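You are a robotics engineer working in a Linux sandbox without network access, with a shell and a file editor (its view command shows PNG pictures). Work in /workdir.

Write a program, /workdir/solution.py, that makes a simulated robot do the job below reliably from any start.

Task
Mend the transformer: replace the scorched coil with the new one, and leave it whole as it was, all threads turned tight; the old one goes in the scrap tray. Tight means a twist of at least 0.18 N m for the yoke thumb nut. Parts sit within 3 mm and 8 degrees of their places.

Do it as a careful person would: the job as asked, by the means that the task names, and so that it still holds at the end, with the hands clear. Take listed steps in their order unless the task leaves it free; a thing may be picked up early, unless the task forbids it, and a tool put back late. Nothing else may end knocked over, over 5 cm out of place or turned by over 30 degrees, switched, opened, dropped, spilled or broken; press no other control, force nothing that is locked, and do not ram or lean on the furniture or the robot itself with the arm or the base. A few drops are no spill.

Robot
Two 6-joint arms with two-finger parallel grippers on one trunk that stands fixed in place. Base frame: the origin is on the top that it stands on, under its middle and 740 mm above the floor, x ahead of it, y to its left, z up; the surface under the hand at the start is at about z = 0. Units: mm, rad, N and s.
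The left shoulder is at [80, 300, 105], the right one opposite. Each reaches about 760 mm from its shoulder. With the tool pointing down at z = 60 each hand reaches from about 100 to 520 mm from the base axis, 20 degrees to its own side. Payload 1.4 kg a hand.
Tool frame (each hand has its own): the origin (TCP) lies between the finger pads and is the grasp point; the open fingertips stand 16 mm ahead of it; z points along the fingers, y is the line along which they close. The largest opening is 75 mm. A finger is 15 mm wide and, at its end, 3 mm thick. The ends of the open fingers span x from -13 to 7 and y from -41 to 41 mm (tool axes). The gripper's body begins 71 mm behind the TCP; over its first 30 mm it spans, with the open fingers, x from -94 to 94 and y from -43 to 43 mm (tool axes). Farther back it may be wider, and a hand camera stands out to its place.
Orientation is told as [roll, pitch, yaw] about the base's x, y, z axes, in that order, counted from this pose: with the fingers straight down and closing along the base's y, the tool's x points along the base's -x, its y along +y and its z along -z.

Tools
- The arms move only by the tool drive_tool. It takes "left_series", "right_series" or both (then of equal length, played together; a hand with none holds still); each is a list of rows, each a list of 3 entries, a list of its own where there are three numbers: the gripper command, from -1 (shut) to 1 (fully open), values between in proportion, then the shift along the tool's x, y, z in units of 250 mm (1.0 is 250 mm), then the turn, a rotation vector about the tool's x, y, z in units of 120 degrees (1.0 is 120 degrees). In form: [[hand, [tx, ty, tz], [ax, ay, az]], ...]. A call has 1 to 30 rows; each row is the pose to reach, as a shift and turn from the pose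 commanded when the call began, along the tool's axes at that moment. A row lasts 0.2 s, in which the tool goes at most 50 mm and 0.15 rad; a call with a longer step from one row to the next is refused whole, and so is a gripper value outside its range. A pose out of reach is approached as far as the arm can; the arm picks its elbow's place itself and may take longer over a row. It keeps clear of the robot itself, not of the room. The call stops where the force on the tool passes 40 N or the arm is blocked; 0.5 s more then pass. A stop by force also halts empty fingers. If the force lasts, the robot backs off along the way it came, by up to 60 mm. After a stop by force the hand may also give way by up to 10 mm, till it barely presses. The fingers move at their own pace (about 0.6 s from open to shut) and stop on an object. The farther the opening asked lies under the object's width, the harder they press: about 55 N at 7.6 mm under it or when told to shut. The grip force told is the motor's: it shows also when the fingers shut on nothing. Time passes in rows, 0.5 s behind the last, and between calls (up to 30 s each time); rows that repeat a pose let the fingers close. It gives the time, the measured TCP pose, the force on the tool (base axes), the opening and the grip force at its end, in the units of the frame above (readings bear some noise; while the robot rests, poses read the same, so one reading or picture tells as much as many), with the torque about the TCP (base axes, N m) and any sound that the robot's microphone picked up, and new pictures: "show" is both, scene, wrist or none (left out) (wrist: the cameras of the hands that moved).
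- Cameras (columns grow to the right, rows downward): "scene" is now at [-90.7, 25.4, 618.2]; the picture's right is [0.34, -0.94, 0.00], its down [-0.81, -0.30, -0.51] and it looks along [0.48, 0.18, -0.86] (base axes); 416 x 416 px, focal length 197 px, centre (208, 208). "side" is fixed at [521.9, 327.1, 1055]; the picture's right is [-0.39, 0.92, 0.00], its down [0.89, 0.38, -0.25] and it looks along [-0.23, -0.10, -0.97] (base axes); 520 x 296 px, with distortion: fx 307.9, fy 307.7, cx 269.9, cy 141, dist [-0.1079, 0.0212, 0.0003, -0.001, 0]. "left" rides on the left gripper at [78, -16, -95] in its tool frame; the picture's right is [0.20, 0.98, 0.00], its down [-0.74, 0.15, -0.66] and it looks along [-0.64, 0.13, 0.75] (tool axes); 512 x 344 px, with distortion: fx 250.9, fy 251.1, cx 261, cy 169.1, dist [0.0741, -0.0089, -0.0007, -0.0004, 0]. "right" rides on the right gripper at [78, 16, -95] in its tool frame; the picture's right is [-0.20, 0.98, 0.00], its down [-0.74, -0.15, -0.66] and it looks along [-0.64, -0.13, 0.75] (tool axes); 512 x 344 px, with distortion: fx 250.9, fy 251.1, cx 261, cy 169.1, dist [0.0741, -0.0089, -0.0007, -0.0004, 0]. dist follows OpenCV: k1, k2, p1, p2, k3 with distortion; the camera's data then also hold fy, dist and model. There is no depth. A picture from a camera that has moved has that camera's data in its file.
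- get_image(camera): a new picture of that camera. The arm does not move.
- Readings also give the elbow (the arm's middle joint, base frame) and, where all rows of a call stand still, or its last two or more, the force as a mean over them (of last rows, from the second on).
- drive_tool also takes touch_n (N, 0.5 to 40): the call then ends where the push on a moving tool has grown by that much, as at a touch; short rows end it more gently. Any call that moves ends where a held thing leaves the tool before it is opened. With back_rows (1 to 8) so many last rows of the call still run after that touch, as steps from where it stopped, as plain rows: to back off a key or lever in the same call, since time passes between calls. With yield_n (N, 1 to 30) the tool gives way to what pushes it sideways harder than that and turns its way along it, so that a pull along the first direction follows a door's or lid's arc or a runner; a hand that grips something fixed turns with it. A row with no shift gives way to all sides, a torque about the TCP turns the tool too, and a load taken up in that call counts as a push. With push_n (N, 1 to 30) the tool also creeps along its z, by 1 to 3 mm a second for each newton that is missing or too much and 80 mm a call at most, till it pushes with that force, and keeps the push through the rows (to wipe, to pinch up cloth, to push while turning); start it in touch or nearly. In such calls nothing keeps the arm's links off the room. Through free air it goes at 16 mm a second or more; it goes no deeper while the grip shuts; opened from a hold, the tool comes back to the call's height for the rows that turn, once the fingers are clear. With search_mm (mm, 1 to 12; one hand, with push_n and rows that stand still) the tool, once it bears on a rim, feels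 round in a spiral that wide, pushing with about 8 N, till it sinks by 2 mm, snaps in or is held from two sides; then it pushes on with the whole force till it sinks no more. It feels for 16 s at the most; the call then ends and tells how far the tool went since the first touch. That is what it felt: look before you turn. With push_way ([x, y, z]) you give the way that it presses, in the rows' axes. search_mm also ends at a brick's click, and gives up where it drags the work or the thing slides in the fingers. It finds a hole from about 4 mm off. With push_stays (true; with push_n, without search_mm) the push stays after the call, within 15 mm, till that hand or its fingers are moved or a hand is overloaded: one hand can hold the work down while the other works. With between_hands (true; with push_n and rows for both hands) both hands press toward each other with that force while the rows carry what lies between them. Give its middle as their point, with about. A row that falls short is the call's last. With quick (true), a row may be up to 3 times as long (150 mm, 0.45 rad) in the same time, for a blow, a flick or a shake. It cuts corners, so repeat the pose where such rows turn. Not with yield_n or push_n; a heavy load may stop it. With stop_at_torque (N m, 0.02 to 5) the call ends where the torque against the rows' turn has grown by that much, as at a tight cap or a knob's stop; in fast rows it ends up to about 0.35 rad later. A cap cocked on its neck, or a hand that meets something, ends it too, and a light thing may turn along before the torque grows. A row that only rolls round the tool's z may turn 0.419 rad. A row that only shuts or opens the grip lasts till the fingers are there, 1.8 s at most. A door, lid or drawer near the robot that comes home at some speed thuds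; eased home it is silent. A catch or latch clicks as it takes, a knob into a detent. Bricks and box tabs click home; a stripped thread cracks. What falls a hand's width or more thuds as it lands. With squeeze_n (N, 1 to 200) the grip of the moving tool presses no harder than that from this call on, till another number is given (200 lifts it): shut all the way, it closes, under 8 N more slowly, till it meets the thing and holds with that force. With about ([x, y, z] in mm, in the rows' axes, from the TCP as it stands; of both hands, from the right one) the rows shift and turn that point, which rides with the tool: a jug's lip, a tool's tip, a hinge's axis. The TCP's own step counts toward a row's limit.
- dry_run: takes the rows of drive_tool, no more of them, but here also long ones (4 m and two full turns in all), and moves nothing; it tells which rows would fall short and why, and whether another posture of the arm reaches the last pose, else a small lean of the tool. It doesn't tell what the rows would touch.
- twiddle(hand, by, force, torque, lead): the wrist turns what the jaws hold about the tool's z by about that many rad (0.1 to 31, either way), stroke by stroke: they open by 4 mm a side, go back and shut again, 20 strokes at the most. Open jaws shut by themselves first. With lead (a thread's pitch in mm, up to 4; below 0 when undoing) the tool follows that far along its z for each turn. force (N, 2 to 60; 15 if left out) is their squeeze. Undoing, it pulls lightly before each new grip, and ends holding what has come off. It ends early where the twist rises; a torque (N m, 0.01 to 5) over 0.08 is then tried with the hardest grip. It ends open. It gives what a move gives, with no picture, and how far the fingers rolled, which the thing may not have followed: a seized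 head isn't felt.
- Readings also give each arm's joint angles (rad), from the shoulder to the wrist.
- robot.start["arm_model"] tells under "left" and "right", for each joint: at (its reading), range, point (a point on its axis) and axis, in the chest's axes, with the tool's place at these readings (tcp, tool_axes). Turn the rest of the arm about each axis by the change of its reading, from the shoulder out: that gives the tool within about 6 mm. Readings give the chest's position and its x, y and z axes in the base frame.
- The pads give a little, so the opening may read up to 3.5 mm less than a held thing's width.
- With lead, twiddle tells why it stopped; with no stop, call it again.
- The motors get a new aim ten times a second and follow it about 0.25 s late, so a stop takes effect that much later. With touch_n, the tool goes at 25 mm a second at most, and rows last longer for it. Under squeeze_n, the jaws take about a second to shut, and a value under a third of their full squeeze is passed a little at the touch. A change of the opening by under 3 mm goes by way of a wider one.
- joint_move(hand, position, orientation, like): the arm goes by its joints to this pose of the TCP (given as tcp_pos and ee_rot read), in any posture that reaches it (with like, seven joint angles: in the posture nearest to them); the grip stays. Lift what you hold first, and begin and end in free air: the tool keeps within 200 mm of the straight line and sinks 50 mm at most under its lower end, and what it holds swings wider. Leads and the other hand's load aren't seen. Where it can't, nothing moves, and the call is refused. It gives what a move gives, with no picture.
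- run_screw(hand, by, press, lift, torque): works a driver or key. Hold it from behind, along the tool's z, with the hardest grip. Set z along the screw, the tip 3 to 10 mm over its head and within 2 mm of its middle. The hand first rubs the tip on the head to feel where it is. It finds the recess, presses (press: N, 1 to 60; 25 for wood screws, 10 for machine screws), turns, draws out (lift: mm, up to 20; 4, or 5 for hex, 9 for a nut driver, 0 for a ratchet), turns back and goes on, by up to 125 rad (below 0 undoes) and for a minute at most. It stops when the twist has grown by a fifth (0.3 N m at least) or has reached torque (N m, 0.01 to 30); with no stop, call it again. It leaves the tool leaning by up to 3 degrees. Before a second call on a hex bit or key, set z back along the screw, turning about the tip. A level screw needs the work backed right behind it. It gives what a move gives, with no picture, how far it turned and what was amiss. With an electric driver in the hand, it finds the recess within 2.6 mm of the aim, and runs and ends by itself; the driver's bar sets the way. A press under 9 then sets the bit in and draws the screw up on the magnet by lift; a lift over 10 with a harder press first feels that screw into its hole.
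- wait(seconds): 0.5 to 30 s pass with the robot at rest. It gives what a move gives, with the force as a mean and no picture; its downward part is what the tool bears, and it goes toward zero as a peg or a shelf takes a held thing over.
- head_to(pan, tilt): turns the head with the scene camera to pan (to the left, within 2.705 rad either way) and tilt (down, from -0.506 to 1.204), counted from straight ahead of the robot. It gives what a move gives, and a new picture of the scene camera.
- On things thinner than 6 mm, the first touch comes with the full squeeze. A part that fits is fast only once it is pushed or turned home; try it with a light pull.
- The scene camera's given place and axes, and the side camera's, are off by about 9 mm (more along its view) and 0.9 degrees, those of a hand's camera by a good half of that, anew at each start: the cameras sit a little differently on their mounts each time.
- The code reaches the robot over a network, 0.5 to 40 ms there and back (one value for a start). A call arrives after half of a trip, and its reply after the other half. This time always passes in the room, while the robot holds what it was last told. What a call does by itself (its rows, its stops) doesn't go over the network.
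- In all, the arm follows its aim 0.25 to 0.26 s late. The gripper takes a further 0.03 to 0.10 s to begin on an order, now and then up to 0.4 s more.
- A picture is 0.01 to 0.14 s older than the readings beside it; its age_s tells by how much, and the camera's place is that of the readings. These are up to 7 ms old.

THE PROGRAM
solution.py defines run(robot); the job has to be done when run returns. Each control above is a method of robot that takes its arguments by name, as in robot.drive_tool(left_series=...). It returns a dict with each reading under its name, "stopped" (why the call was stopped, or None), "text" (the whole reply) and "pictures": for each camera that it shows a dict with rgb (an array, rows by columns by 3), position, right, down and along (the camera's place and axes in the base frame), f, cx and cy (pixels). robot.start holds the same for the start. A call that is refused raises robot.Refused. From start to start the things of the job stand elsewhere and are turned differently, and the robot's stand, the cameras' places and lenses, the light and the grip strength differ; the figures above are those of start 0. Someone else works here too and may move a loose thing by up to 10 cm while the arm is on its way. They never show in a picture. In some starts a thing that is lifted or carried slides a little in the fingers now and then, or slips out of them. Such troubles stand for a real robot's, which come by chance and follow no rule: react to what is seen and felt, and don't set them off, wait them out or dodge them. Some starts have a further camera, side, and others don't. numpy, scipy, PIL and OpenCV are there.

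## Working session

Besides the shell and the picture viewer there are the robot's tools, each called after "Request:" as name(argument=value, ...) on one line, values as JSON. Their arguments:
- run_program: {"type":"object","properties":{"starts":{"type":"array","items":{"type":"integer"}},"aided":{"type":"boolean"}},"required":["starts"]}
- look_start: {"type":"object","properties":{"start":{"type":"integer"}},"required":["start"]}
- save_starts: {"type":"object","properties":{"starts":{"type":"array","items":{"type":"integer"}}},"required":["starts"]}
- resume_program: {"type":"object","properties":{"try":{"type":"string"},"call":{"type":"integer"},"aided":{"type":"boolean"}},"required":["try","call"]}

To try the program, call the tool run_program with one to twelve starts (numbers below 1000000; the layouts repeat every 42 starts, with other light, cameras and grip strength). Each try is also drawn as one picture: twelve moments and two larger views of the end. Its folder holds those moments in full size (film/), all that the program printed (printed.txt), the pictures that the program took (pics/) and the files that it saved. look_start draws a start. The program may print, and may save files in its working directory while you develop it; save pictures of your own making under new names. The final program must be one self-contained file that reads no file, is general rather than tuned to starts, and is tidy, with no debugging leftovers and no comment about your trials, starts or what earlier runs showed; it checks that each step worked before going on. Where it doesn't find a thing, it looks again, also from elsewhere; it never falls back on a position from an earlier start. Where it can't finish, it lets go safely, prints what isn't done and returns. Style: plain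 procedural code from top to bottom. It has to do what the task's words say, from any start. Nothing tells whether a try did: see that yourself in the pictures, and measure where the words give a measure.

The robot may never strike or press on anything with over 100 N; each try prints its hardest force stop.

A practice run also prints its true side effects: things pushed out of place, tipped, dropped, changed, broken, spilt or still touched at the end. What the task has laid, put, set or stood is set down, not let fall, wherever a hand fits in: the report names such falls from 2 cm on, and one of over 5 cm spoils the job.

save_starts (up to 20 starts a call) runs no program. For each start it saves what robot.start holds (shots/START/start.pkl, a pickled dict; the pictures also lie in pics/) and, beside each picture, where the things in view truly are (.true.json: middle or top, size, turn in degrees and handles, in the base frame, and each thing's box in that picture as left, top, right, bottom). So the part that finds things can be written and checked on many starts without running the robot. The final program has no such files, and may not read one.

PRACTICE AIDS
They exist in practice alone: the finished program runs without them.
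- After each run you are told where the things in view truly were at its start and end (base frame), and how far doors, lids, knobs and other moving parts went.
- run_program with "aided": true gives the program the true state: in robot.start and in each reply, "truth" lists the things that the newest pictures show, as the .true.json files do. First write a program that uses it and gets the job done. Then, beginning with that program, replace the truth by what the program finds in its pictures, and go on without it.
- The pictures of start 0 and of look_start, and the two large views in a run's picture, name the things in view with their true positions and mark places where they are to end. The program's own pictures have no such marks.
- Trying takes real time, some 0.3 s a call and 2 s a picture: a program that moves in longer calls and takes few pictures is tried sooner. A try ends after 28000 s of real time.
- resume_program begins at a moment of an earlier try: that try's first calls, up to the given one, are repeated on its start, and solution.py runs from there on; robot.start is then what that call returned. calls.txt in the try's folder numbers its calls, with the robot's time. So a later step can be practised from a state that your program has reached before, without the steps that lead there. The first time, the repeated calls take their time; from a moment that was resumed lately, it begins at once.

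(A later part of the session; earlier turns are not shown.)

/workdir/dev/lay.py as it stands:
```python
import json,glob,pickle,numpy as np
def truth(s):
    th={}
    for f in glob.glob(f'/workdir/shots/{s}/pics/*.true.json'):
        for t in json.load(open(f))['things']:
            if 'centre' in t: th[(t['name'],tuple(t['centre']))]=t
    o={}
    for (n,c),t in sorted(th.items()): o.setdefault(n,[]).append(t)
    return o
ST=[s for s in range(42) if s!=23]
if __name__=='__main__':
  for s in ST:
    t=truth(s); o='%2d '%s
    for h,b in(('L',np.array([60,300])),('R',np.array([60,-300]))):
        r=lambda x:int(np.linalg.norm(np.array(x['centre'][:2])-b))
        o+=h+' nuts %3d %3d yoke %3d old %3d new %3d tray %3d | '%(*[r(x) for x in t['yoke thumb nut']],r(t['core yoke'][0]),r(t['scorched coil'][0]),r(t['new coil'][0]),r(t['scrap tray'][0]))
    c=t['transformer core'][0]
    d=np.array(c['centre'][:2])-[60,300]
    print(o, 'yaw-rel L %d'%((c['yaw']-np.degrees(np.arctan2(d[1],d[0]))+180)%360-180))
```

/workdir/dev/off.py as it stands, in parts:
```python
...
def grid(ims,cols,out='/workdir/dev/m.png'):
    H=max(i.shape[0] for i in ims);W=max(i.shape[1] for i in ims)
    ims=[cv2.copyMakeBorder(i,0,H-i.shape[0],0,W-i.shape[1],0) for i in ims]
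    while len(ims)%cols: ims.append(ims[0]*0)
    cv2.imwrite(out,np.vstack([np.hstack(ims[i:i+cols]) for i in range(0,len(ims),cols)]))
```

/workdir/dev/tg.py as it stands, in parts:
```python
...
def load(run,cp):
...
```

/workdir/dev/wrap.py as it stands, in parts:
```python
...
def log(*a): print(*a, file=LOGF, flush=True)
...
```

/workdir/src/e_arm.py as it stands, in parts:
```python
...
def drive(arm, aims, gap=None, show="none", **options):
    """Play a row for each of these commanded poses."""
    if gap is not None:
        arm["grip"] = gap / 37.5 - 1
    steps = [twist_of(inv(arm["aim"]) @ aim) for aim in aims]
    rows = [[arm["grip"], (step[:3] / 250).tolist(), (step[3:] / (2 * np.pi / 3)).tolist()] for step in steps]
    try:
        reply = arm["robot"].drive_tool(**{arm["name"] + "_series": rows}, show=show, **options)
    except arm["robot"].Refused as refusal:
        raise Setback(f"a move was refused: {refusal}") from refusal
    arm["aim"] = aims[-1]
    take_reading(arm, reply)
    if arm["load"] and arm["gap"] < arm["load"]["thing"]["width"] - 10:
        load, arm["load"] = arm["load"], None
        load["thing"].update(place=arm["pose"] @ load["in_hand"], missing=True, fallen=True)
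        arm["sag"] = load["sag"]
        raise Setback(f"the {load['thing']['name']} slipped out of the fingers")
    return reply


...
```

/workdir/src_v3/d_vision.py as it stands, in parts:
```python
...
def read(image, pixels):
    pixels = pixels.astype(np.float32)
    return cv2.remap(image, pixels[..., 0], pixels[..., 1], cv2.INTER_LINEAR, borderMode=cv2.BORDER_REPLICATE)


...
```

View /workdir/runs/032_start64/film.png

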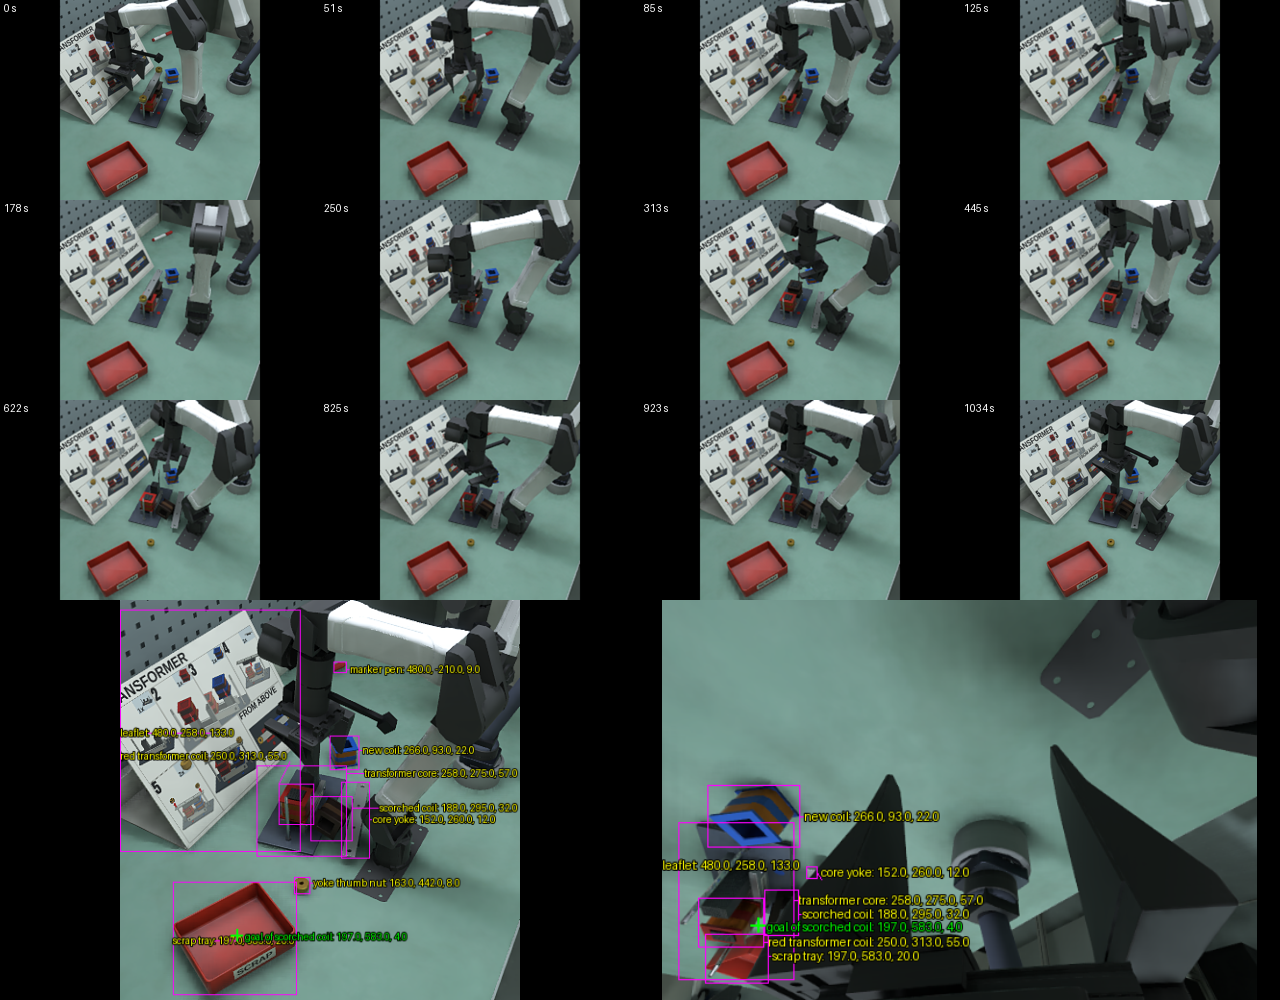

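```bash
cd /workdir && n=$(grep -n "SETBACK the yoke slipped" runs/032_start64/log.txt | head -1 | cut -d: -f1); sed -n "$((n-4)),+75p" runs/032_start64/log.txt | grep -v "likely\|  fit" | sed 's/drive_tool//; s/{.show.: .none.}//; s/ T \[[^]]*\]//' | cut -c1-620
```

```text
#131  left 1  t 293.4 p [258.3, 272.4, 104.4] [-0.047, 0.042, 1.742] F [-0.6, 0.1, 1.2] gap 27.7 55.2 []
#132  left 7  t 295.6 p [255.3, 273.6, 124.0] [-0.021, 0.019, 1.745] F [0.5, 2.4, -5.7] gap 27.7 55.0 []
free place yoke 2.42 (115.1 15.4 0.0 | yaw 132.4 lean 0.0)
#133  left 20  t 298.5 p [209.5, 276.4, 168.2] [-0.164, 0.046, 1.681] F [0.6, -0.9, 0.0] gap 0.0 39.0 ['stopped in row 7 (left hand): the held thing left the tool; the commanded pose is now the measured one']
SETBACK the yoke slipped out of the fingers
#134  left 1  t 299.2 p [209.6, 276.6, 167.4] [-0.161, 0.045, 1.68] F [0.2, -3.9, 1.3] gap 0.0 38.3 []
#135  left 1  t 300.4 p [209.6, 276.3, 167.4] [-0.161, 0.045, 1.679] F [0.2, 0.2, 1.2] gap 45.4 0.1 []
STEP bring ('yoke', 'bench')
#136  left 22  t 305.3 p [259.8, 272.5, 162.1] [-0.035, -0.051, -0.166] F [-2.3, 1.0, -1.4] gap 45.4 0.0 []
#137  left 1 {'show': 'wrist'} t 306.1 p [259.8, 272.5, 162.1] [-0.035, -0.051, -0.166] F [-1.9, 0.3, -1.6] gap 45.4 0.1 []
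  watch transformer 0.94 (244.2 277.6 0.9 | yaw -77.6 lean 0.7) [-0.78 -1.39  7.   43.55 34.04 40.44]
  on seat yoke 0.24 [6.4 -0.5 -1.4 | -0.0 1.6 -0.4]
#138  left 7  t 308.9 p [209.6, 273.0, 163.9] [-0.025, -0.19, -0.181] F [0.9, 0.2, 1.3] gap 75.0 0.0 []
#139  left 1 {'show': 'wrist'} t 309.6 p [209.6, 273.0, 163.9] [-0.025, -0.19, -0.181] F [0.5, 1.1, 0.7] gap 75.0 0.1 []
#140  left 14  t 313.3 p [183.7, 229.9, 169.6] [-0.159, 0.004, 1.012] F [1.7, 0.3, 1.4] gap 75.0 0.0 []
#141  left 1 {'show': 'wrist'} t 314.0 p [183.7, 229.9, 169.6] [-0.159, 0.004, 1.012] F [1.5, -1.3, 1.5] gap 75.0 0.1 []
#142  left 23  t 319.5 p [203.3, 321.3, 165.8] [0.124, -0.041, -1.403] F [-1.3, 0.3, -1.4] gap 75.0 0.0 []
#143  left 1 {'show': 'wrist'} t 320.2 p [203.3, 321.3, 165.9] [0.124, -0.041, -1.403] F [-0.6, -0.6, -2.4] gap 75.0 0.1 []
unravel far yoke 0.47 (140.5 260.8 -1.5 | yaw 109.3 lean 1.1)
#144  left 14  t 333.0 p [196.2, 229.8, 165.9] [-0.026, -0.199, -0.49] F [-1.0, 1.3, -2.1] gap 75.0 0.0 []
#145  left 1 {'show': 'wrist'} t 333.7 p [196.3, 229.8, 166.0] [-0.026, -0.199, -0.49] F [-0.9, 1.3, -2.6] gap 75.0 0.0 []
#146  left 16  t 337.0 p [96.9, 409.2, 174.6] [0.595, -0.447, 0.38] F [-0.4, 0.4, 0.5] gap 75.0 0.2 ["left hand out of reach, approached as far as the arm can: row 12 (row 12: the arm would meet the robot's body; short by 18.0 mm and 0.105 rad)"]
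SETBACK the robot is in the way of its left arm
#147  left 2  t 337.9 p [127.3, 390.3, 172.5] [0.485, -0.405, 0.234] F [-1.9, 1.5, -3.7] gap 75.0 0.1 []
#148  left 1  t 338.6 p [127.3, 390.4, 172.6] [0.485, -0.405, 0.234] F [-0.6, -0.3, -1.0] gap 75.0 0.0 []
STEP bring ('yoke', 'bench')
#149  left 12  t 341.6 p [262.4, 223.8, 180.8] [-0.14, -0.085, -0.354] F [-2.1, 1.0, -1.8] gap 75.0 0.0 []
#150  left 1 {'show': 'wrist'} t 342.3 p [262.5, 223.7, 180.8] [-0.14, -0.085, -0.354] F [-3.3, 0.5, -2.6] gap 75.0 0.0 []
  watch transformer 0.99 (243.9 276.4 1.0 | yaw -77.7 lean 0.7) [-0.65 -1.22  6.88 42.34 34.16 39.94]
  on seat yoke 0.45 [-6.9 0.4 -1.6 | 0.1 -1.3 -0.4]
#151  left 8  t 345.2 p [214.1, 238.9, 180.5] [-0.135, -0.236, -0.335] F [1.0, -1.6, 1.8] gap 75.0 0.2 []
#152  left 1 {'show': 'wrist'} t 345.9 p [214.1, 239.0, 180.4] [-0.135, -0.236, -0.335] F [0.8, -1.6, 1.2] gap 75.0 0.0 []
#153  left 16  t 350.0 p [183.0, 202.6, 183.9] [-0.222, 0.084, 0.862] F [1.0, -1.7, 1.2] gap 75.0 0.0 []
#154  left 1 {'show': 'wrist'} t 350.7 p [183.0, 202.6, 183.9] [-0.222, 0.084, 0.862] F [0.3, -0.2, 1.4] gap 75.0 0.1 []
#155  left 24  t 356.4 p [210.6, 296.3, 170.6] [0.133, -0.136, -1.512] F [-0.1, -0.1, 0.2] gap 75.0 0.1 []
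#156  left 1 {'show': 'wrist'} t 357.1 p [210.6, 296.3, 170.6] [0.133, -0.136, -1.512] F [0.1, -0.2, 0.2] gap 75.0 0.1 []
unravel far yoke 0.45 (141.3 261.4 -1.0 | yaw -70.5 lean 1.5)
#157  left 14  t 370.2 p [193.1, 209.9, 177.3] [-0.096, -0.256, -0.56] F [0.4, 1.2, -1.3] gap 75.0 0.1 []
#158  left 1 {'show': 'wrist'} t 370.9 p [193.1, 209.9, 177.3] [-0.096, -0.256, -0.56] F [0.8, 0.9, -0.5] gap 75.0 0.0 []
#159  left 16  t 374.1 p [117.5, 398.3, 166.8] [0.502, -0.431, 0.323] F [0.9, 0.1, 1.3] gap 75.0 0.1 ["left hand out of reach, approached as far as the arm can: row 12 (row 12: the arm would meet the robot's body; short by 18.0 mm and 0.105 rad)"]
SETBACK the robot is in the way of its left arm
#160  left 3  t 375.3 p [162.8, 357.0, 161.4] [0.293, -0.394, 0.114] F [-1.2, -0.4, -2.6] gap 75.0 0.0 []
#161  left 1  t 376.0 p [163.2, 356.7, 161.9] [0.291, -0.394, 0.108] F [0.1, 1.1, -2.5] gap 75.0 0.0 []
STEP bring ('yoke', 'bench')
#162  left 11  t 378.8 p [250.4, 195.0, 196.9] [-0.206, -0.112, -0.464] F [-3.0, 0.6, -2.5] gap 75.0 0.1 []
#163  left 1 {'show': 'wrist'} t 379.5 p [250.4, 195.0, 197.0] [-0.206, -0.112, -0.464] F [-2.3, 1.1, -2.1] gap 75.0 0.0 []
  watch transformer 0.96 (245.0 275.8 0.6 | yaw -77.8 lean 0.7) [-0.81 -1.06  6.96 41.19 34.69 38.67]
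  on seat yoke 0.51 [-5.6 0.3 -1.7 | 0.2 -1.2 -0.3]
#164  left 13  t 381.1 p [243.5, 173.6, 207.0] [-0.263, -0.155, -0.552] F [-2.2, 0.3, -3.3] gap 75.0 0.0 ['left hand out of reach, approached as far as the arm can: row 2 (row 2: joint 4 at its end (1 is at the shoulder); short by 28.0 mm and 0.122 rad)']
#165  left 1 {'show': 'wrist'} t 381.8 p [243.2, 173.2, 207.1] [-0.265, -0.155, -0.553] F [-0.3, -0.1, -2.4] gap 75.0 0.1 []
#166  left 24  t 382.9 p [242.9, 171.0, 208.9] [-0.272, -0.164, -0.56] F [0.6, 0.0, -0.5] gap 75.0 0.0 ['left hand out of reach, approached as far as the arm can: row 1 (row 1: joint 4 at its end (1 is at the shoulder); short by 25.0 mm and 0.105 rad)']
#167  left 1 {'show': 'wrist'} t 383.7 p [242.9, 171.0, 208.9] [-0.272, -0.164, -0.56] F [0.7, 0.7, -0.7] gap 75.0 0.1 []
#168  left 27  t 384.8 p [239.9, 167.1, 209.6] [-0.274, -0.18, -0.629] F [1.1, -0.5, -0.3] gap 75.0 0.0 ['left hand out of reach, approached as far as the arm can: row 1 (row 1: joint 4 at its end (1 is at the shoulder); short by 5.0 mm and 0.07 rad)']
#169  left 1 {'show': 'wrist'} t 385.5 p [239.9, 167.2, 209.6] [-0.274, -0.18, -0.629] F [-0.6, -0.4, -0.7] gap 75.0 0.1 []
unravel far yoke 0.22 (387.0 272.9 5.4 | yaw -93.8 lean 39.8)
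#170  left 20  t 399.2 p [281.9, 148.0, 212.9] [-0.307, 0.272, 0.553] F [-2.6, -0.4, -2.6] gap 75.0 0.0 []
#171  left 1 {'show': 'wrist'} t 400.0 p [282.0, 148.0, 212.9] [-0.307, 0.272, 0.553] F [-1.5, -0.1, -1.8] gap 75.0 0.1 []
#172  left 16  t 403.0 p [316.4, 114.4, 243.1] [-0.007, 0.442, 1.704] F [1.9, 0.3, 1.4] gap 75.0 0.1 ['left hand out of reach, approached as far as the arm can: row 11 (row 11: joint 6 at its end (1 is at the shoulder); short by 27.0 mm and 0.122 rad)']
```

```bash
cd /workdir && grep -h "out of reach" runs/0[12]*/log.txt runs/031*/log.txt runs/032_start{45,51,62}/log.txt | sed 's/drive_tool//; s/ T \[[^]]*\]//; s/ F \[[^]]*\]//' | cut -c1-420 | awk 'NR%1==0' | head -70; python3 - <<'EOF'
import pickle
L={l['n']:l for l in pickle.load(open('/workdir/runs/032_start64/log.pkl','rb'))}
print(L[146]['r']['text']); print({k:v for k,v in L[146]['r'].items() if k not in('text','pictures','truth')})
EOF
```

```text
#76  left 11 {'quick': True, 'show': 'none'} t 55.5 p [146.0, 112.3, 127.2] [0.007, 0.023, 2.892] gap 24.8 55.0 ['left hand out of reach, approached as far as the arm can: row 3 (row 3: joint 6 at its end (1 is at the shoulder); short by 2.0 mm and 0.384 rad)']
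#326  left 30 {'show': 'none'} t 773.1 p [85.7, 43.3, 151.0] [-0.066, 0.086, 3.116] gap 48.1 0.2 ["left hand out of reach, approached as far as the arm can: row 2 (row 2: the arm would meet the robot's body; short by 22.0 mm and 0.035 rad)"]
#327  left 28 {'show': 'none'} t 775.4 p [74.6, 52.3, 153.9] [-0.004, 0.11, -2.519] gap 48.1 0.0 ["left hand out of reach, approached as far as the arm can: row 9 (row 9: the arm would meet the robot's body; short by 4.0 mm and 0.14 rad)"]
#329  left 30 {'show': 'none'} t 777.9 p [75.0, 52.4, 154.0] [-0.006, 0.11, -2.517] gap 48.1 0.1 ["left hand out of reach, approached as far as the arm can: row 1 (row 1: the arm would meet the robot's body; short by 4.0 mm and 0.14 rad)"]
#330  left 30 {'show': 'none'} t 782.6 p [62.4, 70.7, 148.1] [-0.068, 0.086, 2.416] gap 48.1 0.0 ['left hand out of reach, approached as far as the arm can: row 21 (row 21: joint 6 at its end (1 is at the shoulder); short by 6.0 mm and 0.175 rad)']
#331  left 11 {'show': 'none'} t 783.6 p [62.9, 74.4, 147.3] [-0.189, 0.186, 2.416] gap 48.1 0.0 ["left hand out of reach, approached as far as the arm can: row 2 (row 2: the arm would meet the robot's body; short by 2.0 mm and 0.122 rad)"]
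#333  left 30 {'show': 'none'} t 786.0 p [62.9, 74.4, 147.2] [-0.189, 0.186, 2.416] gap 48.1 0.1 ["left hand out of reach, approached as far as the arm can: row 1 (row 1: the arm would meet the robot's body; short by 9.0 mm and 0.14 rad)"]
#334  left 21 {'show': 'none'} t 786.9 p [58.2, 71.3, 145.5] [-0.218, 0.16, 2.279] gap 48.1 0.0 ['left hand out of reach, approached as far as the arm can: row 2 (row 2: joint 6 at its end (1 is at the shoulder); short by 4.0 mm and 0.14 rad)']
#336  left 30 {'show': 'none'} t 789.3 p [58.4, 71.3, 145.4] [-0.218, 0.16, 2.281] gap 48.1 0.1 ["left hand out of reach, approached as far as the arm can: row 1 (row 1: the arm would meet the robot's body; short by 10.0 mm and 0.122 rad)"]
#337  left 16 {'show': 'none'} t 790.0 p [57.4, 71.7, 145.2] [-0.221, 0.157, 2.271] gap 48.1 0.0 ['left hand out of reach, approached as far as the arm can: row 1 (row 1: joint 6 at its end (1 is at the shoulder); short by 4.0 mm and 0.122 rad)']
#338  left 11 {'show': 'none', 'quick': True, 'stop_at_torque': 0.25} t 791.5 p [56.7, 71.6, 145.3] [-0.223, 0.159, 2.267] gap 0.0 36.1 ['left hand out of reach, approached as far as the arm can: row 2 (row 2: joint 6 at its end (1 is at the shoulder); short by 9.0 mm and 0.332 rad)']
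#339  left 7 {'show': 'none'} t 792.3 p [51.1, 76.3, 145.2] [-0.237, 0.159, 2.222] gap 0.0 35.9 ['left hand out of reach, approached as far as the arm can: row 1 (row 1: joint 4, 6 at its end (1 is at the shoulder); short by 12.0 mm and 0.105 rad)']
#289  left 30 {'show': 'none'} t 600.3 p [121.7, 398.1, 48.8] [-0.416, -0.69, -0.255] gap 35.7 0.1 ["left hand out of reach, approached as far as the arm can: row 7 (row 7: the arm would meet the robot's body; short by 8.0 mm and 0.035 rad)"]
#304  left 4 {'show': 'none'} t 637.7 p [353.8, 330.1, 252.6] [0.023, -0.354, -0.404] gap 47.6 0.1 ['left hand out of reach, approached as far as the arm can: row 1 (row 1: joint 4 at its end (1 is at the shoulder); short by 27.0 mm and 0.122 rad)']
#216  right 5 {'show': 'none'} t 468.6 p [210.8, 141.2, 70.9] [-0.003, -0.021, 3.046] gap 49.7 52.9 ['right hand out of reach, approached as far as the arm can: row 4 (row 4: the arm would meet the other arm; short by 13.0 mm and 0.0 rad)']
#217  right 7 {'show': 'none'} t 469.5 p [211.1, 139.6, 70.0] [0.0, -0.024, 3.044] gap 49.7 52.9 ['right hand out of reach, approached as far as the arm can: row 2 (row 2: the arm would meet the other arm; short by 5.0 mm and 0.0 rad)']
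#218  right 1 {'show': 'none'} t 470.2 p [208.9, 138.7, 93.2] [0.0, -0.037, 3.04] gap 49.7 52.9 ['right hand out of reach, approached as far as the arm can: row 1 (row 1: joint 4 at its end (1 is at the shoulder); short by 8.0 mm and 0.017 rad)']
#220  right 5 {'show': 'none'} t 471.9 p [207.9, 136.9, 101.0] [-0.007, -0.037, 3.04] gap 67.6 0.1 ['right hand out of reach, approached as far as the arm can: row 1 (row 1: joint 4 at its end (1 is at the shoulder); short by 26.0 mm and 0.017 rad)']
#265  right 30 {'show': 'none'} t 703.2 p [174.5, -195.5, 193.5] [0.002, -0.848, 0.754] gap 75.0 0.0 ["right hand out of reach, approached as far as the arm can: row 18 (row 18: the arm would meet the robot's body; short by 5.0 mm and 0.122 rad)", 'the right forearm leant on something, up to 11 N', 'stopped in row 18 (right hand): the arm was blocked (forearm on something outside); the commanded pose is now the measu
#314  right 30 {'show': 'none'} t 860.5 p [160.8, -204.6, 168.1] [-0.082, -0.782, 0.88] gap 75.0 0.1 ["right hand out of reach, approached as far as the arm can: row 19 (row 19: the arm would meet the robot's body; short by 6.0 mm and 0.14 rad)", 'the right forearm leant on something, up to 7 N']
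#532  right 30 {'show': 'none'} t 1568.3 p [165.7, -200.0, 174.4] [-0.037, -0.847, 0.804] gap 75.0 0.1 ["right hand out of reach, approached as far as the arm can: row 17 (row 17: the arm would meet the robot's body; short by 9.0 mm and 0.0 rad)"]
#96  left 17 {'show': 'none'} t 258.2 p [186.6, 220.1, 60.0] [-0.059, -0.019, -0.487] gap 74.6 0.0 ["left hand out of reach, approached as far as the arm can: row 15 (row 15: the arm would meet the robot's body; short by 11.0 mm and 0.0 rad)"]
#333  left 17 {'show': 'none'} t 779.1 p [207.2, 349.3, 55.2] [0.019, -0.003, 0.264] gap 74.8 0.2 ["left hand out of reach, approached as far as the arm can: row 15 (row 15: the arm would meet the robot's body; short by 4.0 mm and 0.0 rad)"]
#343  left 17 {'show': 'none'} t 812.3 p [207.2, 353.0, 53.4] [0.016, -0.002, 0.272] gap 74.8 0.1 ["left hand out of reach, approached as far as the arm can: row 15 (row 15: the arm would meet the robot's body; short by 4.0 mm and 0.0 rad)"]
#353  left 17 {'show': 'none'} t 844.8 p [207.1, 352.0, 54.7] [0.02, -0.004, 0.265] gap 74.8 0.2 ["left hand out of reach, approached as far as the arm can: row 15 (row 15: the arm would meet the robot's body; short by 8.0 mm and 0.0 rad)"]
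clock: 337.0
left_tcp_pos: [96.9, 409.2, 174.6]
left_ee_rot: [0.595, -0.447, 0.38]
left_contact_force: [-0.4, 0.4, 0.5]
left_torque: [0.0, -0.04, -0.05]
left_finger_gap: 75.0
left_grasp_force: 0.2
left_joint angles: [-0.281, -0.932, 0.0, 2.229, 1.464, 2.206, 0.113]
left_elbow: [-124.1, 247.0, 263.0]
left hand out of reach, approached as far as the arm can: row 12 (row 12: the arm would meet the robot's body; short by 18.0 mm and 0.105 rad)
right_tcp_pos: [398.0, -295.7, 120.5]
right_ee_rot: [0.006, 0.026, 0.0]
right_contact_force: [0.3, -0.8, 0.1]
right_torque: [0.01, -0.02, 0.01]
right_finger_gap: 75.0
right_grasp_force: 0.1
right_joint angles: [0.009, 0.457, 0.0, 1.283, 1.426, 1.566, 0.009]
right_elbow: [196.9, -299.1, 341.9]
left joints allow a turn about the tool's z of: [0.0, -2.094]
chest position: [0.1, 0.1, 105.1]
chest axes: [[1.0, 0.0, 0.0], [0.0, 1.0, 0.0], [0.0, 0.0, 1.0]]
{'stopped': None, 'clock': 337.0, 'left_tcp_pos': [96.9, 409.2, 174.6], 'left_ee_rot': [0.595, -0.447, 0.38], 'left_contact_force': [-0.4, 0.4, 0.5], 'left_torque': [0.0, -0.04, -0.05], 'left_finger_gap': 75.0, 'left_grasp_force': 0.2, 'left_joint angles': [-0.281, -0.932, 0.0, 2.229, 1.464, 2.206, 0.113], 'left_elbow': [-124.1, 247.0, 263.0], 'left hand out of reach, approached as far as the arm can': "row 12 (row 12: the arm would meet the robot's body; short by 18.0 mm and 0.105 rad)", 'right_tcp_pos': [398.0, -295.7, 120.5], 'right_ee_rot': [0.006, 0.026, 0.0], 'right_contact_force': [0.3, -0.8, 0.1], 'right_torque': [0.01, -0.02, 0.01], 'right_finger_gap': 75.0, 'right_grasp_force': 0.1, 'right_joint angles': [0.009, 0.457, 0.0, 1.283, 1.426, 1.566, 0.009], 'right_elbow': [196.9, -299.1, 341.9], "left joints allow a turn about the tool's z of": [0.0, -2.094], 'chest position': [0.1, 0.1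, 105.1], 'chest axes': [[1.0, 0.0, 0.0], [0.0, 1.0, 0.0], [0.0, 0.0, 1.0]]}
```

```bash
cd /workdir && grep -n "forearm\|leant" runs/0*/log.txt | cut -c1-200; python3 - <<'EOF'
import pickle
L={l['n']:l for l in pickle.load(open('/workdir/runs/032_start64/log.pkl','rb'))}
for n in sorted(L):
    if 'right_series' in L[n]['kw'] and n>330:
        r=L[n]['r']; print(n,len(L[n]['kw']['right_series']),r['clock'],r['right_tcp_pos'],r['right_ee_rot'],r['right_joint angles'],r['right_elbow'],r['right_contact_force'],'| L',r['left_tcp_pos'],r['left_elbow'], r['stopped'])
EOF
```

```text
runs/017_start21/log.txt:19:#13 drive_tool right 17 {'show': 'none'} t 23.4 p [279.4, -250.2, 159.7] [0.011, 0.0, -0.264] F [-1.5, 0.8, -1.3] T [0.01, -0.02, -0.03] gap 75.0 0.1 ['the right forearm le
runs/017_start21/log.txt:22:#15 drive_tool right 8 {'show': 'none'} t 25.4 p [268.6, -258.2, 163.6] [0.019, -0.016, -0.344] F [-1.6, -0.4, -0.8] T [-0.01, 0.01, -0.02] gap 75.0 0.1 ['the right forearm
runs/026_start20/log.txt:505:#265 drive_tool right 30 {'show': 'none'} t 703.2 p [174.5, -195.5, 193.5] [0.002, -0.848, 0.754] F [-0.8, 1.9, -2.0] T [0.03, -0.02, 0.0] gap 75.0 0.0 ["right hand out of
runs/026_start20/log.txt:506:SETBACK the right arm was stopped: stopped in row 18 (right hand): the arm was blocked (forearm on something outside); the commanded pose is now the measured one
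runs/026_start20/log.txt:593:#314 drive_tool right 30 {'show': 'none'} t 860.5 p [160.8, -204.6, 168.1] [-0.082, -0.782, 0.88] F [0.3, 0.0, 0.9] T [0.09, 0.0, 0.02] gap 75.0 0.1 ["right hand out of re
runs/026_start20/log.txt:999:#533 drive_tool right 16 {'show': 'none'} t 1569.1 p [165.9, -198.9, 173.9] [-0.04, -0.843, 0.822] F [-0.9, 0.8, -0.4] T [0.02, 0.01, 0.03] gap 75.0 0.0 ['the right forear
runs/026_start20/log.txt:1000:SETBACK the right arm was stopped: stopped in row 2 (right hand): the arm was blocked (forearm on something outside); the commanded pose is now the measured one
runs/032_start64/log.txt:595:#333 drive_tool right 17 {'show': 'none'} t 794.4 p [200.4, -299.8, 165.5] [0.002, -0.145, 0.002] F [-0.4, 1.0, 0.1] T [-0.01, 0.03, 0.03] gap 75.0 0.0 ['the right forearm
runs/032_start64/log.txt:664:#378 drive_tool right 10 {'show': 'none'} t 912.9 p [97.6, -165.2, 164.3] [-0.048, -0.143, 1.604] F [1.3, 1.7, 1.1] T [0.03, 0.0, -0.03] gap 75.0 0.0 ['the right forearm l
runs/032_start64/log.txt:675:#384 drive_tool right 30 {'show': 'none'} t 931.1 p [137.2, -163.9, 166.8] [-0.112, -0.019, 2.382] F [0.5, 0.0, -2.0] T [0.03, -0.01, -0.05] gap 75.0 0.0 ['the right forea
runs/032_start64/log.txt:676:SETBACK the right arm was stopped: stopped in row 8 (right hand): the arm was blocked (forearm on something outside); the commanded pose is now the measured one
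runs/032_start64/log.txt:693:#395 drive_tool left 14 {'show': 'none'} t 957.2 p [203.3, 266.7, 164.8] [-0.084, -0.157, -0.12] F [-0.3, -0.4, -0.8] T [0.01, 0.04, 0.01] gap 74.9 0.0 ['the right forearm
runs/032_start64/log.txt:695:#397 drive_tool left 14 {'show': 'none'} t 961.6 p [200.8, 275.3, 167.8] [-0.175, -0.039, 1.065] F [1.2, -0.9, 2.1] T [-0.05, -0.02, -0.04] gap 74.9 0.1 ['the right forear
runs/032_start64/log.txt:697:#399 drive_tool left 23 {'show': 'none'} t 967.8 p [209.0, 258.4, 168.4] [0.122, -0.161, -1.358] F [0.1, 0.7, -1.7] T [0.0, 0.03, 0.0] gap 74.9 0.0 ['the right forearm lea
runs/032_start64/log.txt:705:#401 drive_tool left 14 {'show': 'none'} t 978.2 p [206.1, 278.9, 163.6] [-0.049, -0.173, -0.112] F [-0.6, 0.2, -0.4] T [-0.05, 0.03, -0.01] gap 74.9 0.1 ['the right forea
runs/032_start64/log.txt:706:#402 drive_tool left 5 {'show': 'none'} t 979.8 p [204.7, 260.8, 165.7] [-0.065, -0.182, -0.173] F [-0.3, 0.4, -1.9] T [0.0, 0.01, -0.06] gap 74.9 0.0 ['the right forearm 
runs/032_start64/log.txt:707:#403 drive_tool left 15 {'show': 'none'} t 983.4 p [192.9, 239.9, 172.1] [-0.197, 0.001, 1.084] F [0.2, -0.6, 0.8] T [0.03, -0.05, -0.01] gap 74.9 0.0 ['the right forearm 
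runs/032_start64/log.txt:709:#405 drive_tool left 10 {'show': 'none'} t 986.8 p [195.3, 237.7, 166.9] [-0.159, -0.111, 0.341] F [-1.6, -0.3, -1.5] T [0.02, 0.01, 0.02] gap 74.9 0.0 ['the right forearm
runs/032_start64/log.txt:711:#407 drive_tool left 10 {'show': 'none'} t 990.1 p [198.5, 230.9, 167.6] [-0.068, -0.199, -0.403] F [-1.2, 0.9, -1.7] T [-0.04, 0.01, -0.02] gap 74.9 0.1 ['the right forea
runs/032_start64/log.txt:713:#409 drive_tool left 9 {'show': 'none'} t 993.3 p [138.8, 153.4, 176.7] [-0.1, -0.255, -0.991] F [0.2, 0.2, -1.6] T [0.01, 0.06, 0.04] gap 74.9 0.0 ['the right forearm lea
runs/032_start64/log.txt:715:#411 drive_tool left 9 {'show': 'none'} t 996.5 p [78.3, 123.8, 187.9] [-0.01, -0.326, -1.707] F [0.8, -0.8, 0.8] T [-0.01, 0.07, 0.01] gap 74.9 0.1 ['the right forearm le
runs/032_start64/log.txt:722:#413 drive_tool left 17 {'show': 'none'} t 1010.8 p [191.9, 276.1, 160.9] [-0.045, -0.143, -0.148] F [1.5, -1.2, 1.9] T [-0.02, -0.01, -0.06] gap 74.9 0.0 ['the right fore
runs/032_start64/log.txt:724:#415 drive_tool left 14 {'show': 'none'} t 1015.2 p [194.0, 280.9, 163.2] [-0.145, -0.05, 1.05] F [0.5, -1.4, 1.1] T [-0.01, -0.01, 0.0] gap 74.9 0.0 ['the right forearm l
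runs/032_start64/log.txt:726:#417 drive_tool left 22 {'show': 'none'} t 1021.2 p [204.7, 262.6, 166.8] [0.124, -0.147, -1.351] F [-0.1, 1.1, -1.0] T [0.01, 0.05, -0.02] gap 74.9 0.0 ['the right forear
runs/032_start64/log.txt:734:#419 drive_tool left 14 {'show': 'none'} t 1032.7 p [203.1, 280.4, 162.3] [-0.038, -0.167, -0.111] F [-1.4, -0.3, -1.6] T [-0.01, -0.01, -0.03] gap 74.9 0.0 ['the right fo
runs/032_start64/log.txt:735:#420 drive_tool right 5 {'show': 'none'} t 1033.8 p [136.0, -166.9, 164.6] [-0.102, -0.014, 2.381] F [0.4, 0.1, -0.6] T [0.03, 0.0, 0.02] gap 75.0 0.0 ['the right forearm 
runs/032_start64/log.txt:736:SETBACK the right arm was stopped: stopped in row 3 (right hand): the arm was blocked (forearm on something outside); the commanded pose is now the measured one
331 10 782.7 [96.9, -165.8, 163.8] [-0.049, -0.141, 1.608] [1.389, -0.463, 0.0, 2.007, 1.449, 1.587, -0.216] [42.0, -395.9, 341.0] [0.7, 1.2, 1.2] | L [205.0, 282.6, 163.6] [-36.1, 308.0, 341.8] None
332 1 783.4 [96.9, -165.8, 163.8] [-0.049, -0.141, 1.608] [1.389, -0.463, 0.0, 2.007, 1.449, 1.588, -0.216] [42.0, -395.9, 341.0] [0.0, 2.1, 0.6] | L [205.0, 282.6, 163.6] [-36.1, 308.0, 341.8] None
333 17 794.4 [200.4, -299.8, 165.5] [0.002, -0.145, 0.002] [0.0, -0.447, 0.0, 1.991, 1.452, 1.569, -0.002] [-34.0, -300.0, 343.2] [-0.4, 1.0, 0.1] | L [205.5, 282.4, 163.3] [-35.1, 306.8, 343.0] None
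336 1 796.5 [200.4, -299.7, 165.5] [0.002, -0.145, 0.004] [0.002, -0.447, 0.0, 1.991, 1.452, 1.569, -0.002] [-34.0, -300.0, 343.2] [-0.1, -0.1, 0.1] | L [202.2, 268.6, 162.8] [-35.1, 315.0, 342.1] None
337 1 797.3 [200.4, -299.7, 165.5] [0.002, -0.145, 0.004] [0.002, -0.447, 0.0, 1.991, 1.452, 1.569, -0.002] [-34.0, -300.0, 343.2] [-0.5, 0.6, 0.1] | L [202.2, 268.6, 162.8] [-35.1, 315.0, 342.1] None
369 5 896.2 [199.1, -299.5, 164.5] [0.0, -0.155, 0.003] [0.003, -0.461, 0.0, 2.002, 1.445, 1.571, 0.0] [-38.0, -299.9, 341.0] [0.8, -1.1, 1.3] | L [204.0, 280.9, 163.0] [-36.0, 308.0, 342.0] None
370 14 899.6 [192.8, -257.9, 165.3] [0.143, -0.007, -1.197] [-0.051, -0.574, 0.0, 2.075, 1.506, 1.518, 1.15] [-62.9, -294.0, 327.2] [1.0, 0.5, 0.6] | L [204.2, 281.0, 163.1] [-36.0, 308.0, 342.0] None
371 1 900.3 [192.8, -257.9, 165.3] [0.143, -0.007, -1.197] [-0.051, -0.574, 0.0, 2.075, 1.506, 1.518, 1.15] [-62.9, -294.0, 327.2] [0.8, 0.1, 1.6] | L [204.2, 281.0, 163.2] [-36.0, 308.0, 342.0] None
372 10 903.0 [196.0, -258.6, 165.1] [0.105, -0.112, -0.452] [0.098, -0.48, 0.0, 2.016, 1.456, 1.541, 0.546] [-41.1, -310.0, 338.8] [-1.8, -0.8, -1.9] | L [204.3, 281.0, 163.3] [-36.0, 308.0, 342.0] None
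373 1 903.7 [196.1, -258.6, 165.1] [0.105, -0.112, -0.452] [0.098, -0.48, 0.0, 2.016, 1.456, 1.541, 0.546] [-41.1, -310.0, 338.8] [-1.3, -1.2, -2.6] | L [204.3, 281.0, 163.3] [-36.0, 308.0, 342.0] None
374 10 906.3 [194.0, -258.3, 164.7] [0.004, -0.149, 0.3] [0.298, -0.45, 0.0, 1.995, 1.449, 1.567, -0.002] [-31.0, -328.0, 343.1] [-0.8, 0.0, -0.3] | L [204.4, 281.0, 163.4] [-36.0, 308.0, 342.0] None
375 1 907.1 [194.0, -258.2, 164.7] [0.004, -0.149, 0.3] [0.298, -0.45, 0.0, 1.995, 1.449, 1.567, -0.002] [-31.0, -328.0, 343.1] [0.3, -1.2, -1.2] | L [204.5, 281.0, 163.4] [-36.0, 308.0, 342.0] None
376 9 909.5 [147.5, -189.2, 167.9] [0.0, -0.16, 0.892] [0.902, -0.456, 0.0, 1.984, 1.45, 1.573, 0.009] [-0.0, -374.8, 342.1] [0.1, 0.4, 0.8] | L [204.5, 281.1, 163.5] [-36.0, 308.0, 342.0] None
377 1 910.2 [147.5, -189.2, 167.9] [0.0, -0.16, 0.892] [0.902, -0.456, 0.0, 1.984, 1.45, 1.573, 0.009] [-0.0, -374.8, 342.1] [1.1, 0.5, 0.3] | L [204.6, 281.1, 163.5] [-34.8, 308.0, 342.0] None
378 10 912.9 [97.6, -165.2, 164.3] [-0.048, -0.143, 1.604] [1.386, -0.461, 0.0, 2.005, 1.447, 1.587, -0.216] [41.9, -395.9, 342.0] [1.3, 1.7, 1.1] | L [204.7, 281.1, 163.6] [-34.8, 308.0, 342.0] None
379 1 913.6 [97.6, -165.2, 164.3] [-0.048, -0.143, 1.604] [1.386, -0.461, 0.0, 2.005, 1.447, 1.587, -0.216] [41.9, -395.9, 342.0] [1.8, 2.3, 2.1] | L [204.7, 281.2, 163.6] [-34.8, 308.0, 342.0] None
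380 11 923.5 [184.1, 4.6, 167.0] [0.002, -0.049, 1.189] [1.183, 0.37, 0.0, 1.208, 1.515, 1.569, -0.005] [104.0, -193.1, 350.8] [-1.7, -4.0, -2.1] | L [205.0, 281.2, 163.9] [-34.8, 308.0, 342.0] None
381 1 924.2 [184.1, 4.6, 167.0] [0.002, -0.049, 1.189] [1.183, 0.37, 0.0, 1.208, 1.515, 1.569, -0.005] [104.0, -193.1, 350.8] [-1.8, -3.0, -2.2] | L [205.0, 281.2, 163.9] [-34.8, 308.0, 342.0] None
382 16 928.1 [224.3, -20.6, 164.0] [-0.047, -0.009, 2.393] [1.171, 0.215, 0.0, 1.433, 1.447, 1.58, -1.222] [90.0, -230.0, 363.0] [-2.0, -2.9, -2.7] | L [205.1, 281.0, 163.9] [-34.8, 308.0, 342.0] None
383 1 928.8 [224.3, -20.6, 164.0] [-0.047, -0.009, 2.393] [1.171, 0.215, 0.0, 1.433, 1.447, 1.58, -1.222] [90.0, -230.0, 363.0] [-1.7, -3.2, -1.8] | L [205.1, 281.0, 163.9] [-34.8, 308.0, 342.0] None
384 30 931.1 [137.2, -163.9, 166.8] [-0.112, -0.019, 2.382] [1.342, -0.459, 0.0, 2.012, 1.484, 1.611, -1.042] [38.0, -395.0, 341.9] [0.5, 0.0, -2.0] | L [205.1, 281.0, 164.0] [-34.8, 308.0, 342.0] stopped in row 8 (right hand): the arm was blocked (forearm on something outside); the commanded pose is now the measured one
387 1 933.2 [137.1, -163.8, 166.8] [-0.113, -0.019, 2.384] [1.344, -0.461, 0.0, 2.012, 1.484, 1.611, -1.04] [38.0, -395.0, 341.9] [1.0, 0.7, 0.1] | L [200.4, 265.3, 163.1] [-34.1, 317.8, 341.8] None
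388 1 934.0 [137.1, -163.8, 166.8] [-0.113, -0.019, 2.384] [1.344, -0.461, 0.0, 2.012, 1.484, 1.611, -1.04] [38.0, -395.0, 341.9] [-0.1, 0.8, 0.7] | L [200.4, 265.3, 163.0] [-34.1, 317.8, 341.8] None
420 5 1033.8 [136.0, -166.9, 164.6] [-0.102, -0.014, 2.381] [1.347, -0.461, 0.0, 2.019, 1.489, 1.611, -1.035] [38.0, -395.0, 342.0] [0.4, 0.1, -0.6] | L [202.8, 280.0, 162.3] [-35.8, 309.0, 342.2] stopped in row 3 (right hand): the arm was blocked (forearm on something outside); the commanded pose is now the measured one
```

```bash
cd /workdir && grep "^#378\|^#384\|^#333\|^#331\|^#32[0-9]" runs/032_start64/log.txt | sed 's/.*gap//' | cut -c1-200; grep "^#13 \|^#15 " runs/017_start21/log.txt | sed 's/.*gap//'; ls runs/032_start64/film shots/22/pics shots/20/pics; python3 -c "
import cv2,numpy as np,glob
fs=sorted(glob.glob('runs/032_start64/film/*'))
ims=[cv2.imread(f) for f in fs[-4:]]+[cv2.imread(f) for f in sorted(glob.glob('shots/22/pics/*.png'))]
exec(open('dev/off.py').read()); grid(ims,4)"
```

```text
 74.9 0.1 []
 74.9 0.1 []
 75.0 0.0 []
 75.0 0.0 []
 75.0 0.0 []
 75.0 0.1 []
 75.0 0.0 []
 75.0 0.1 []
 75.0 0.0 []
 75.0 0.0 []
 75.0 0.0 []
 75.0 0.0 ['the right forearm leant on something, up to 19 N']
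 75.0 0.0 ['the right forearm leant on something, up to 8 N']
 75.0 0.0 ['the right forearm leant on something, up to 70 N', 'hardest press of base, trunk or arm so far: 59 N', 'stopped in row 8 (right hand): the arm was blocked (forearm on something outside); t
 75.0 0.1 ['the right forearm leant on something, up to 18 N', 'stopped in row 6 (right hand): the arm was blocked; the commanded pose is now the measured one']
 75.0 0.1 ['the right forearm leant on something, up to 15 N', 'stopped in row 4 (right hand): the arm was blocked; the commanded pose is now the measured one']
runs/032_start64/film:
00_0s.png
01_51s.png
02_85s.png
03_125s.png
04_178s.png
05_250s.png
06_313s.png
07_445s.png
08_622s.png
09_825s.png
10_923s.png
11_1034s.png

shots/20/pics:
000_left.json
000_left.png
000_left.true.json
000_right.json
000_right.png
000_right.true.json
000_scene.json
000_scene.png
000_scene.true.json
000_side.json
000_side.png
000_side.true.json

shots/22/pics:
000_left.json
000_left.png
000_left.true.json
000_right.json
000_right.png
000_right.true.json
000_scene.json
000_scene.png
000_scene.true.json
000_side.json
000_side.png
000_side.true.json
```

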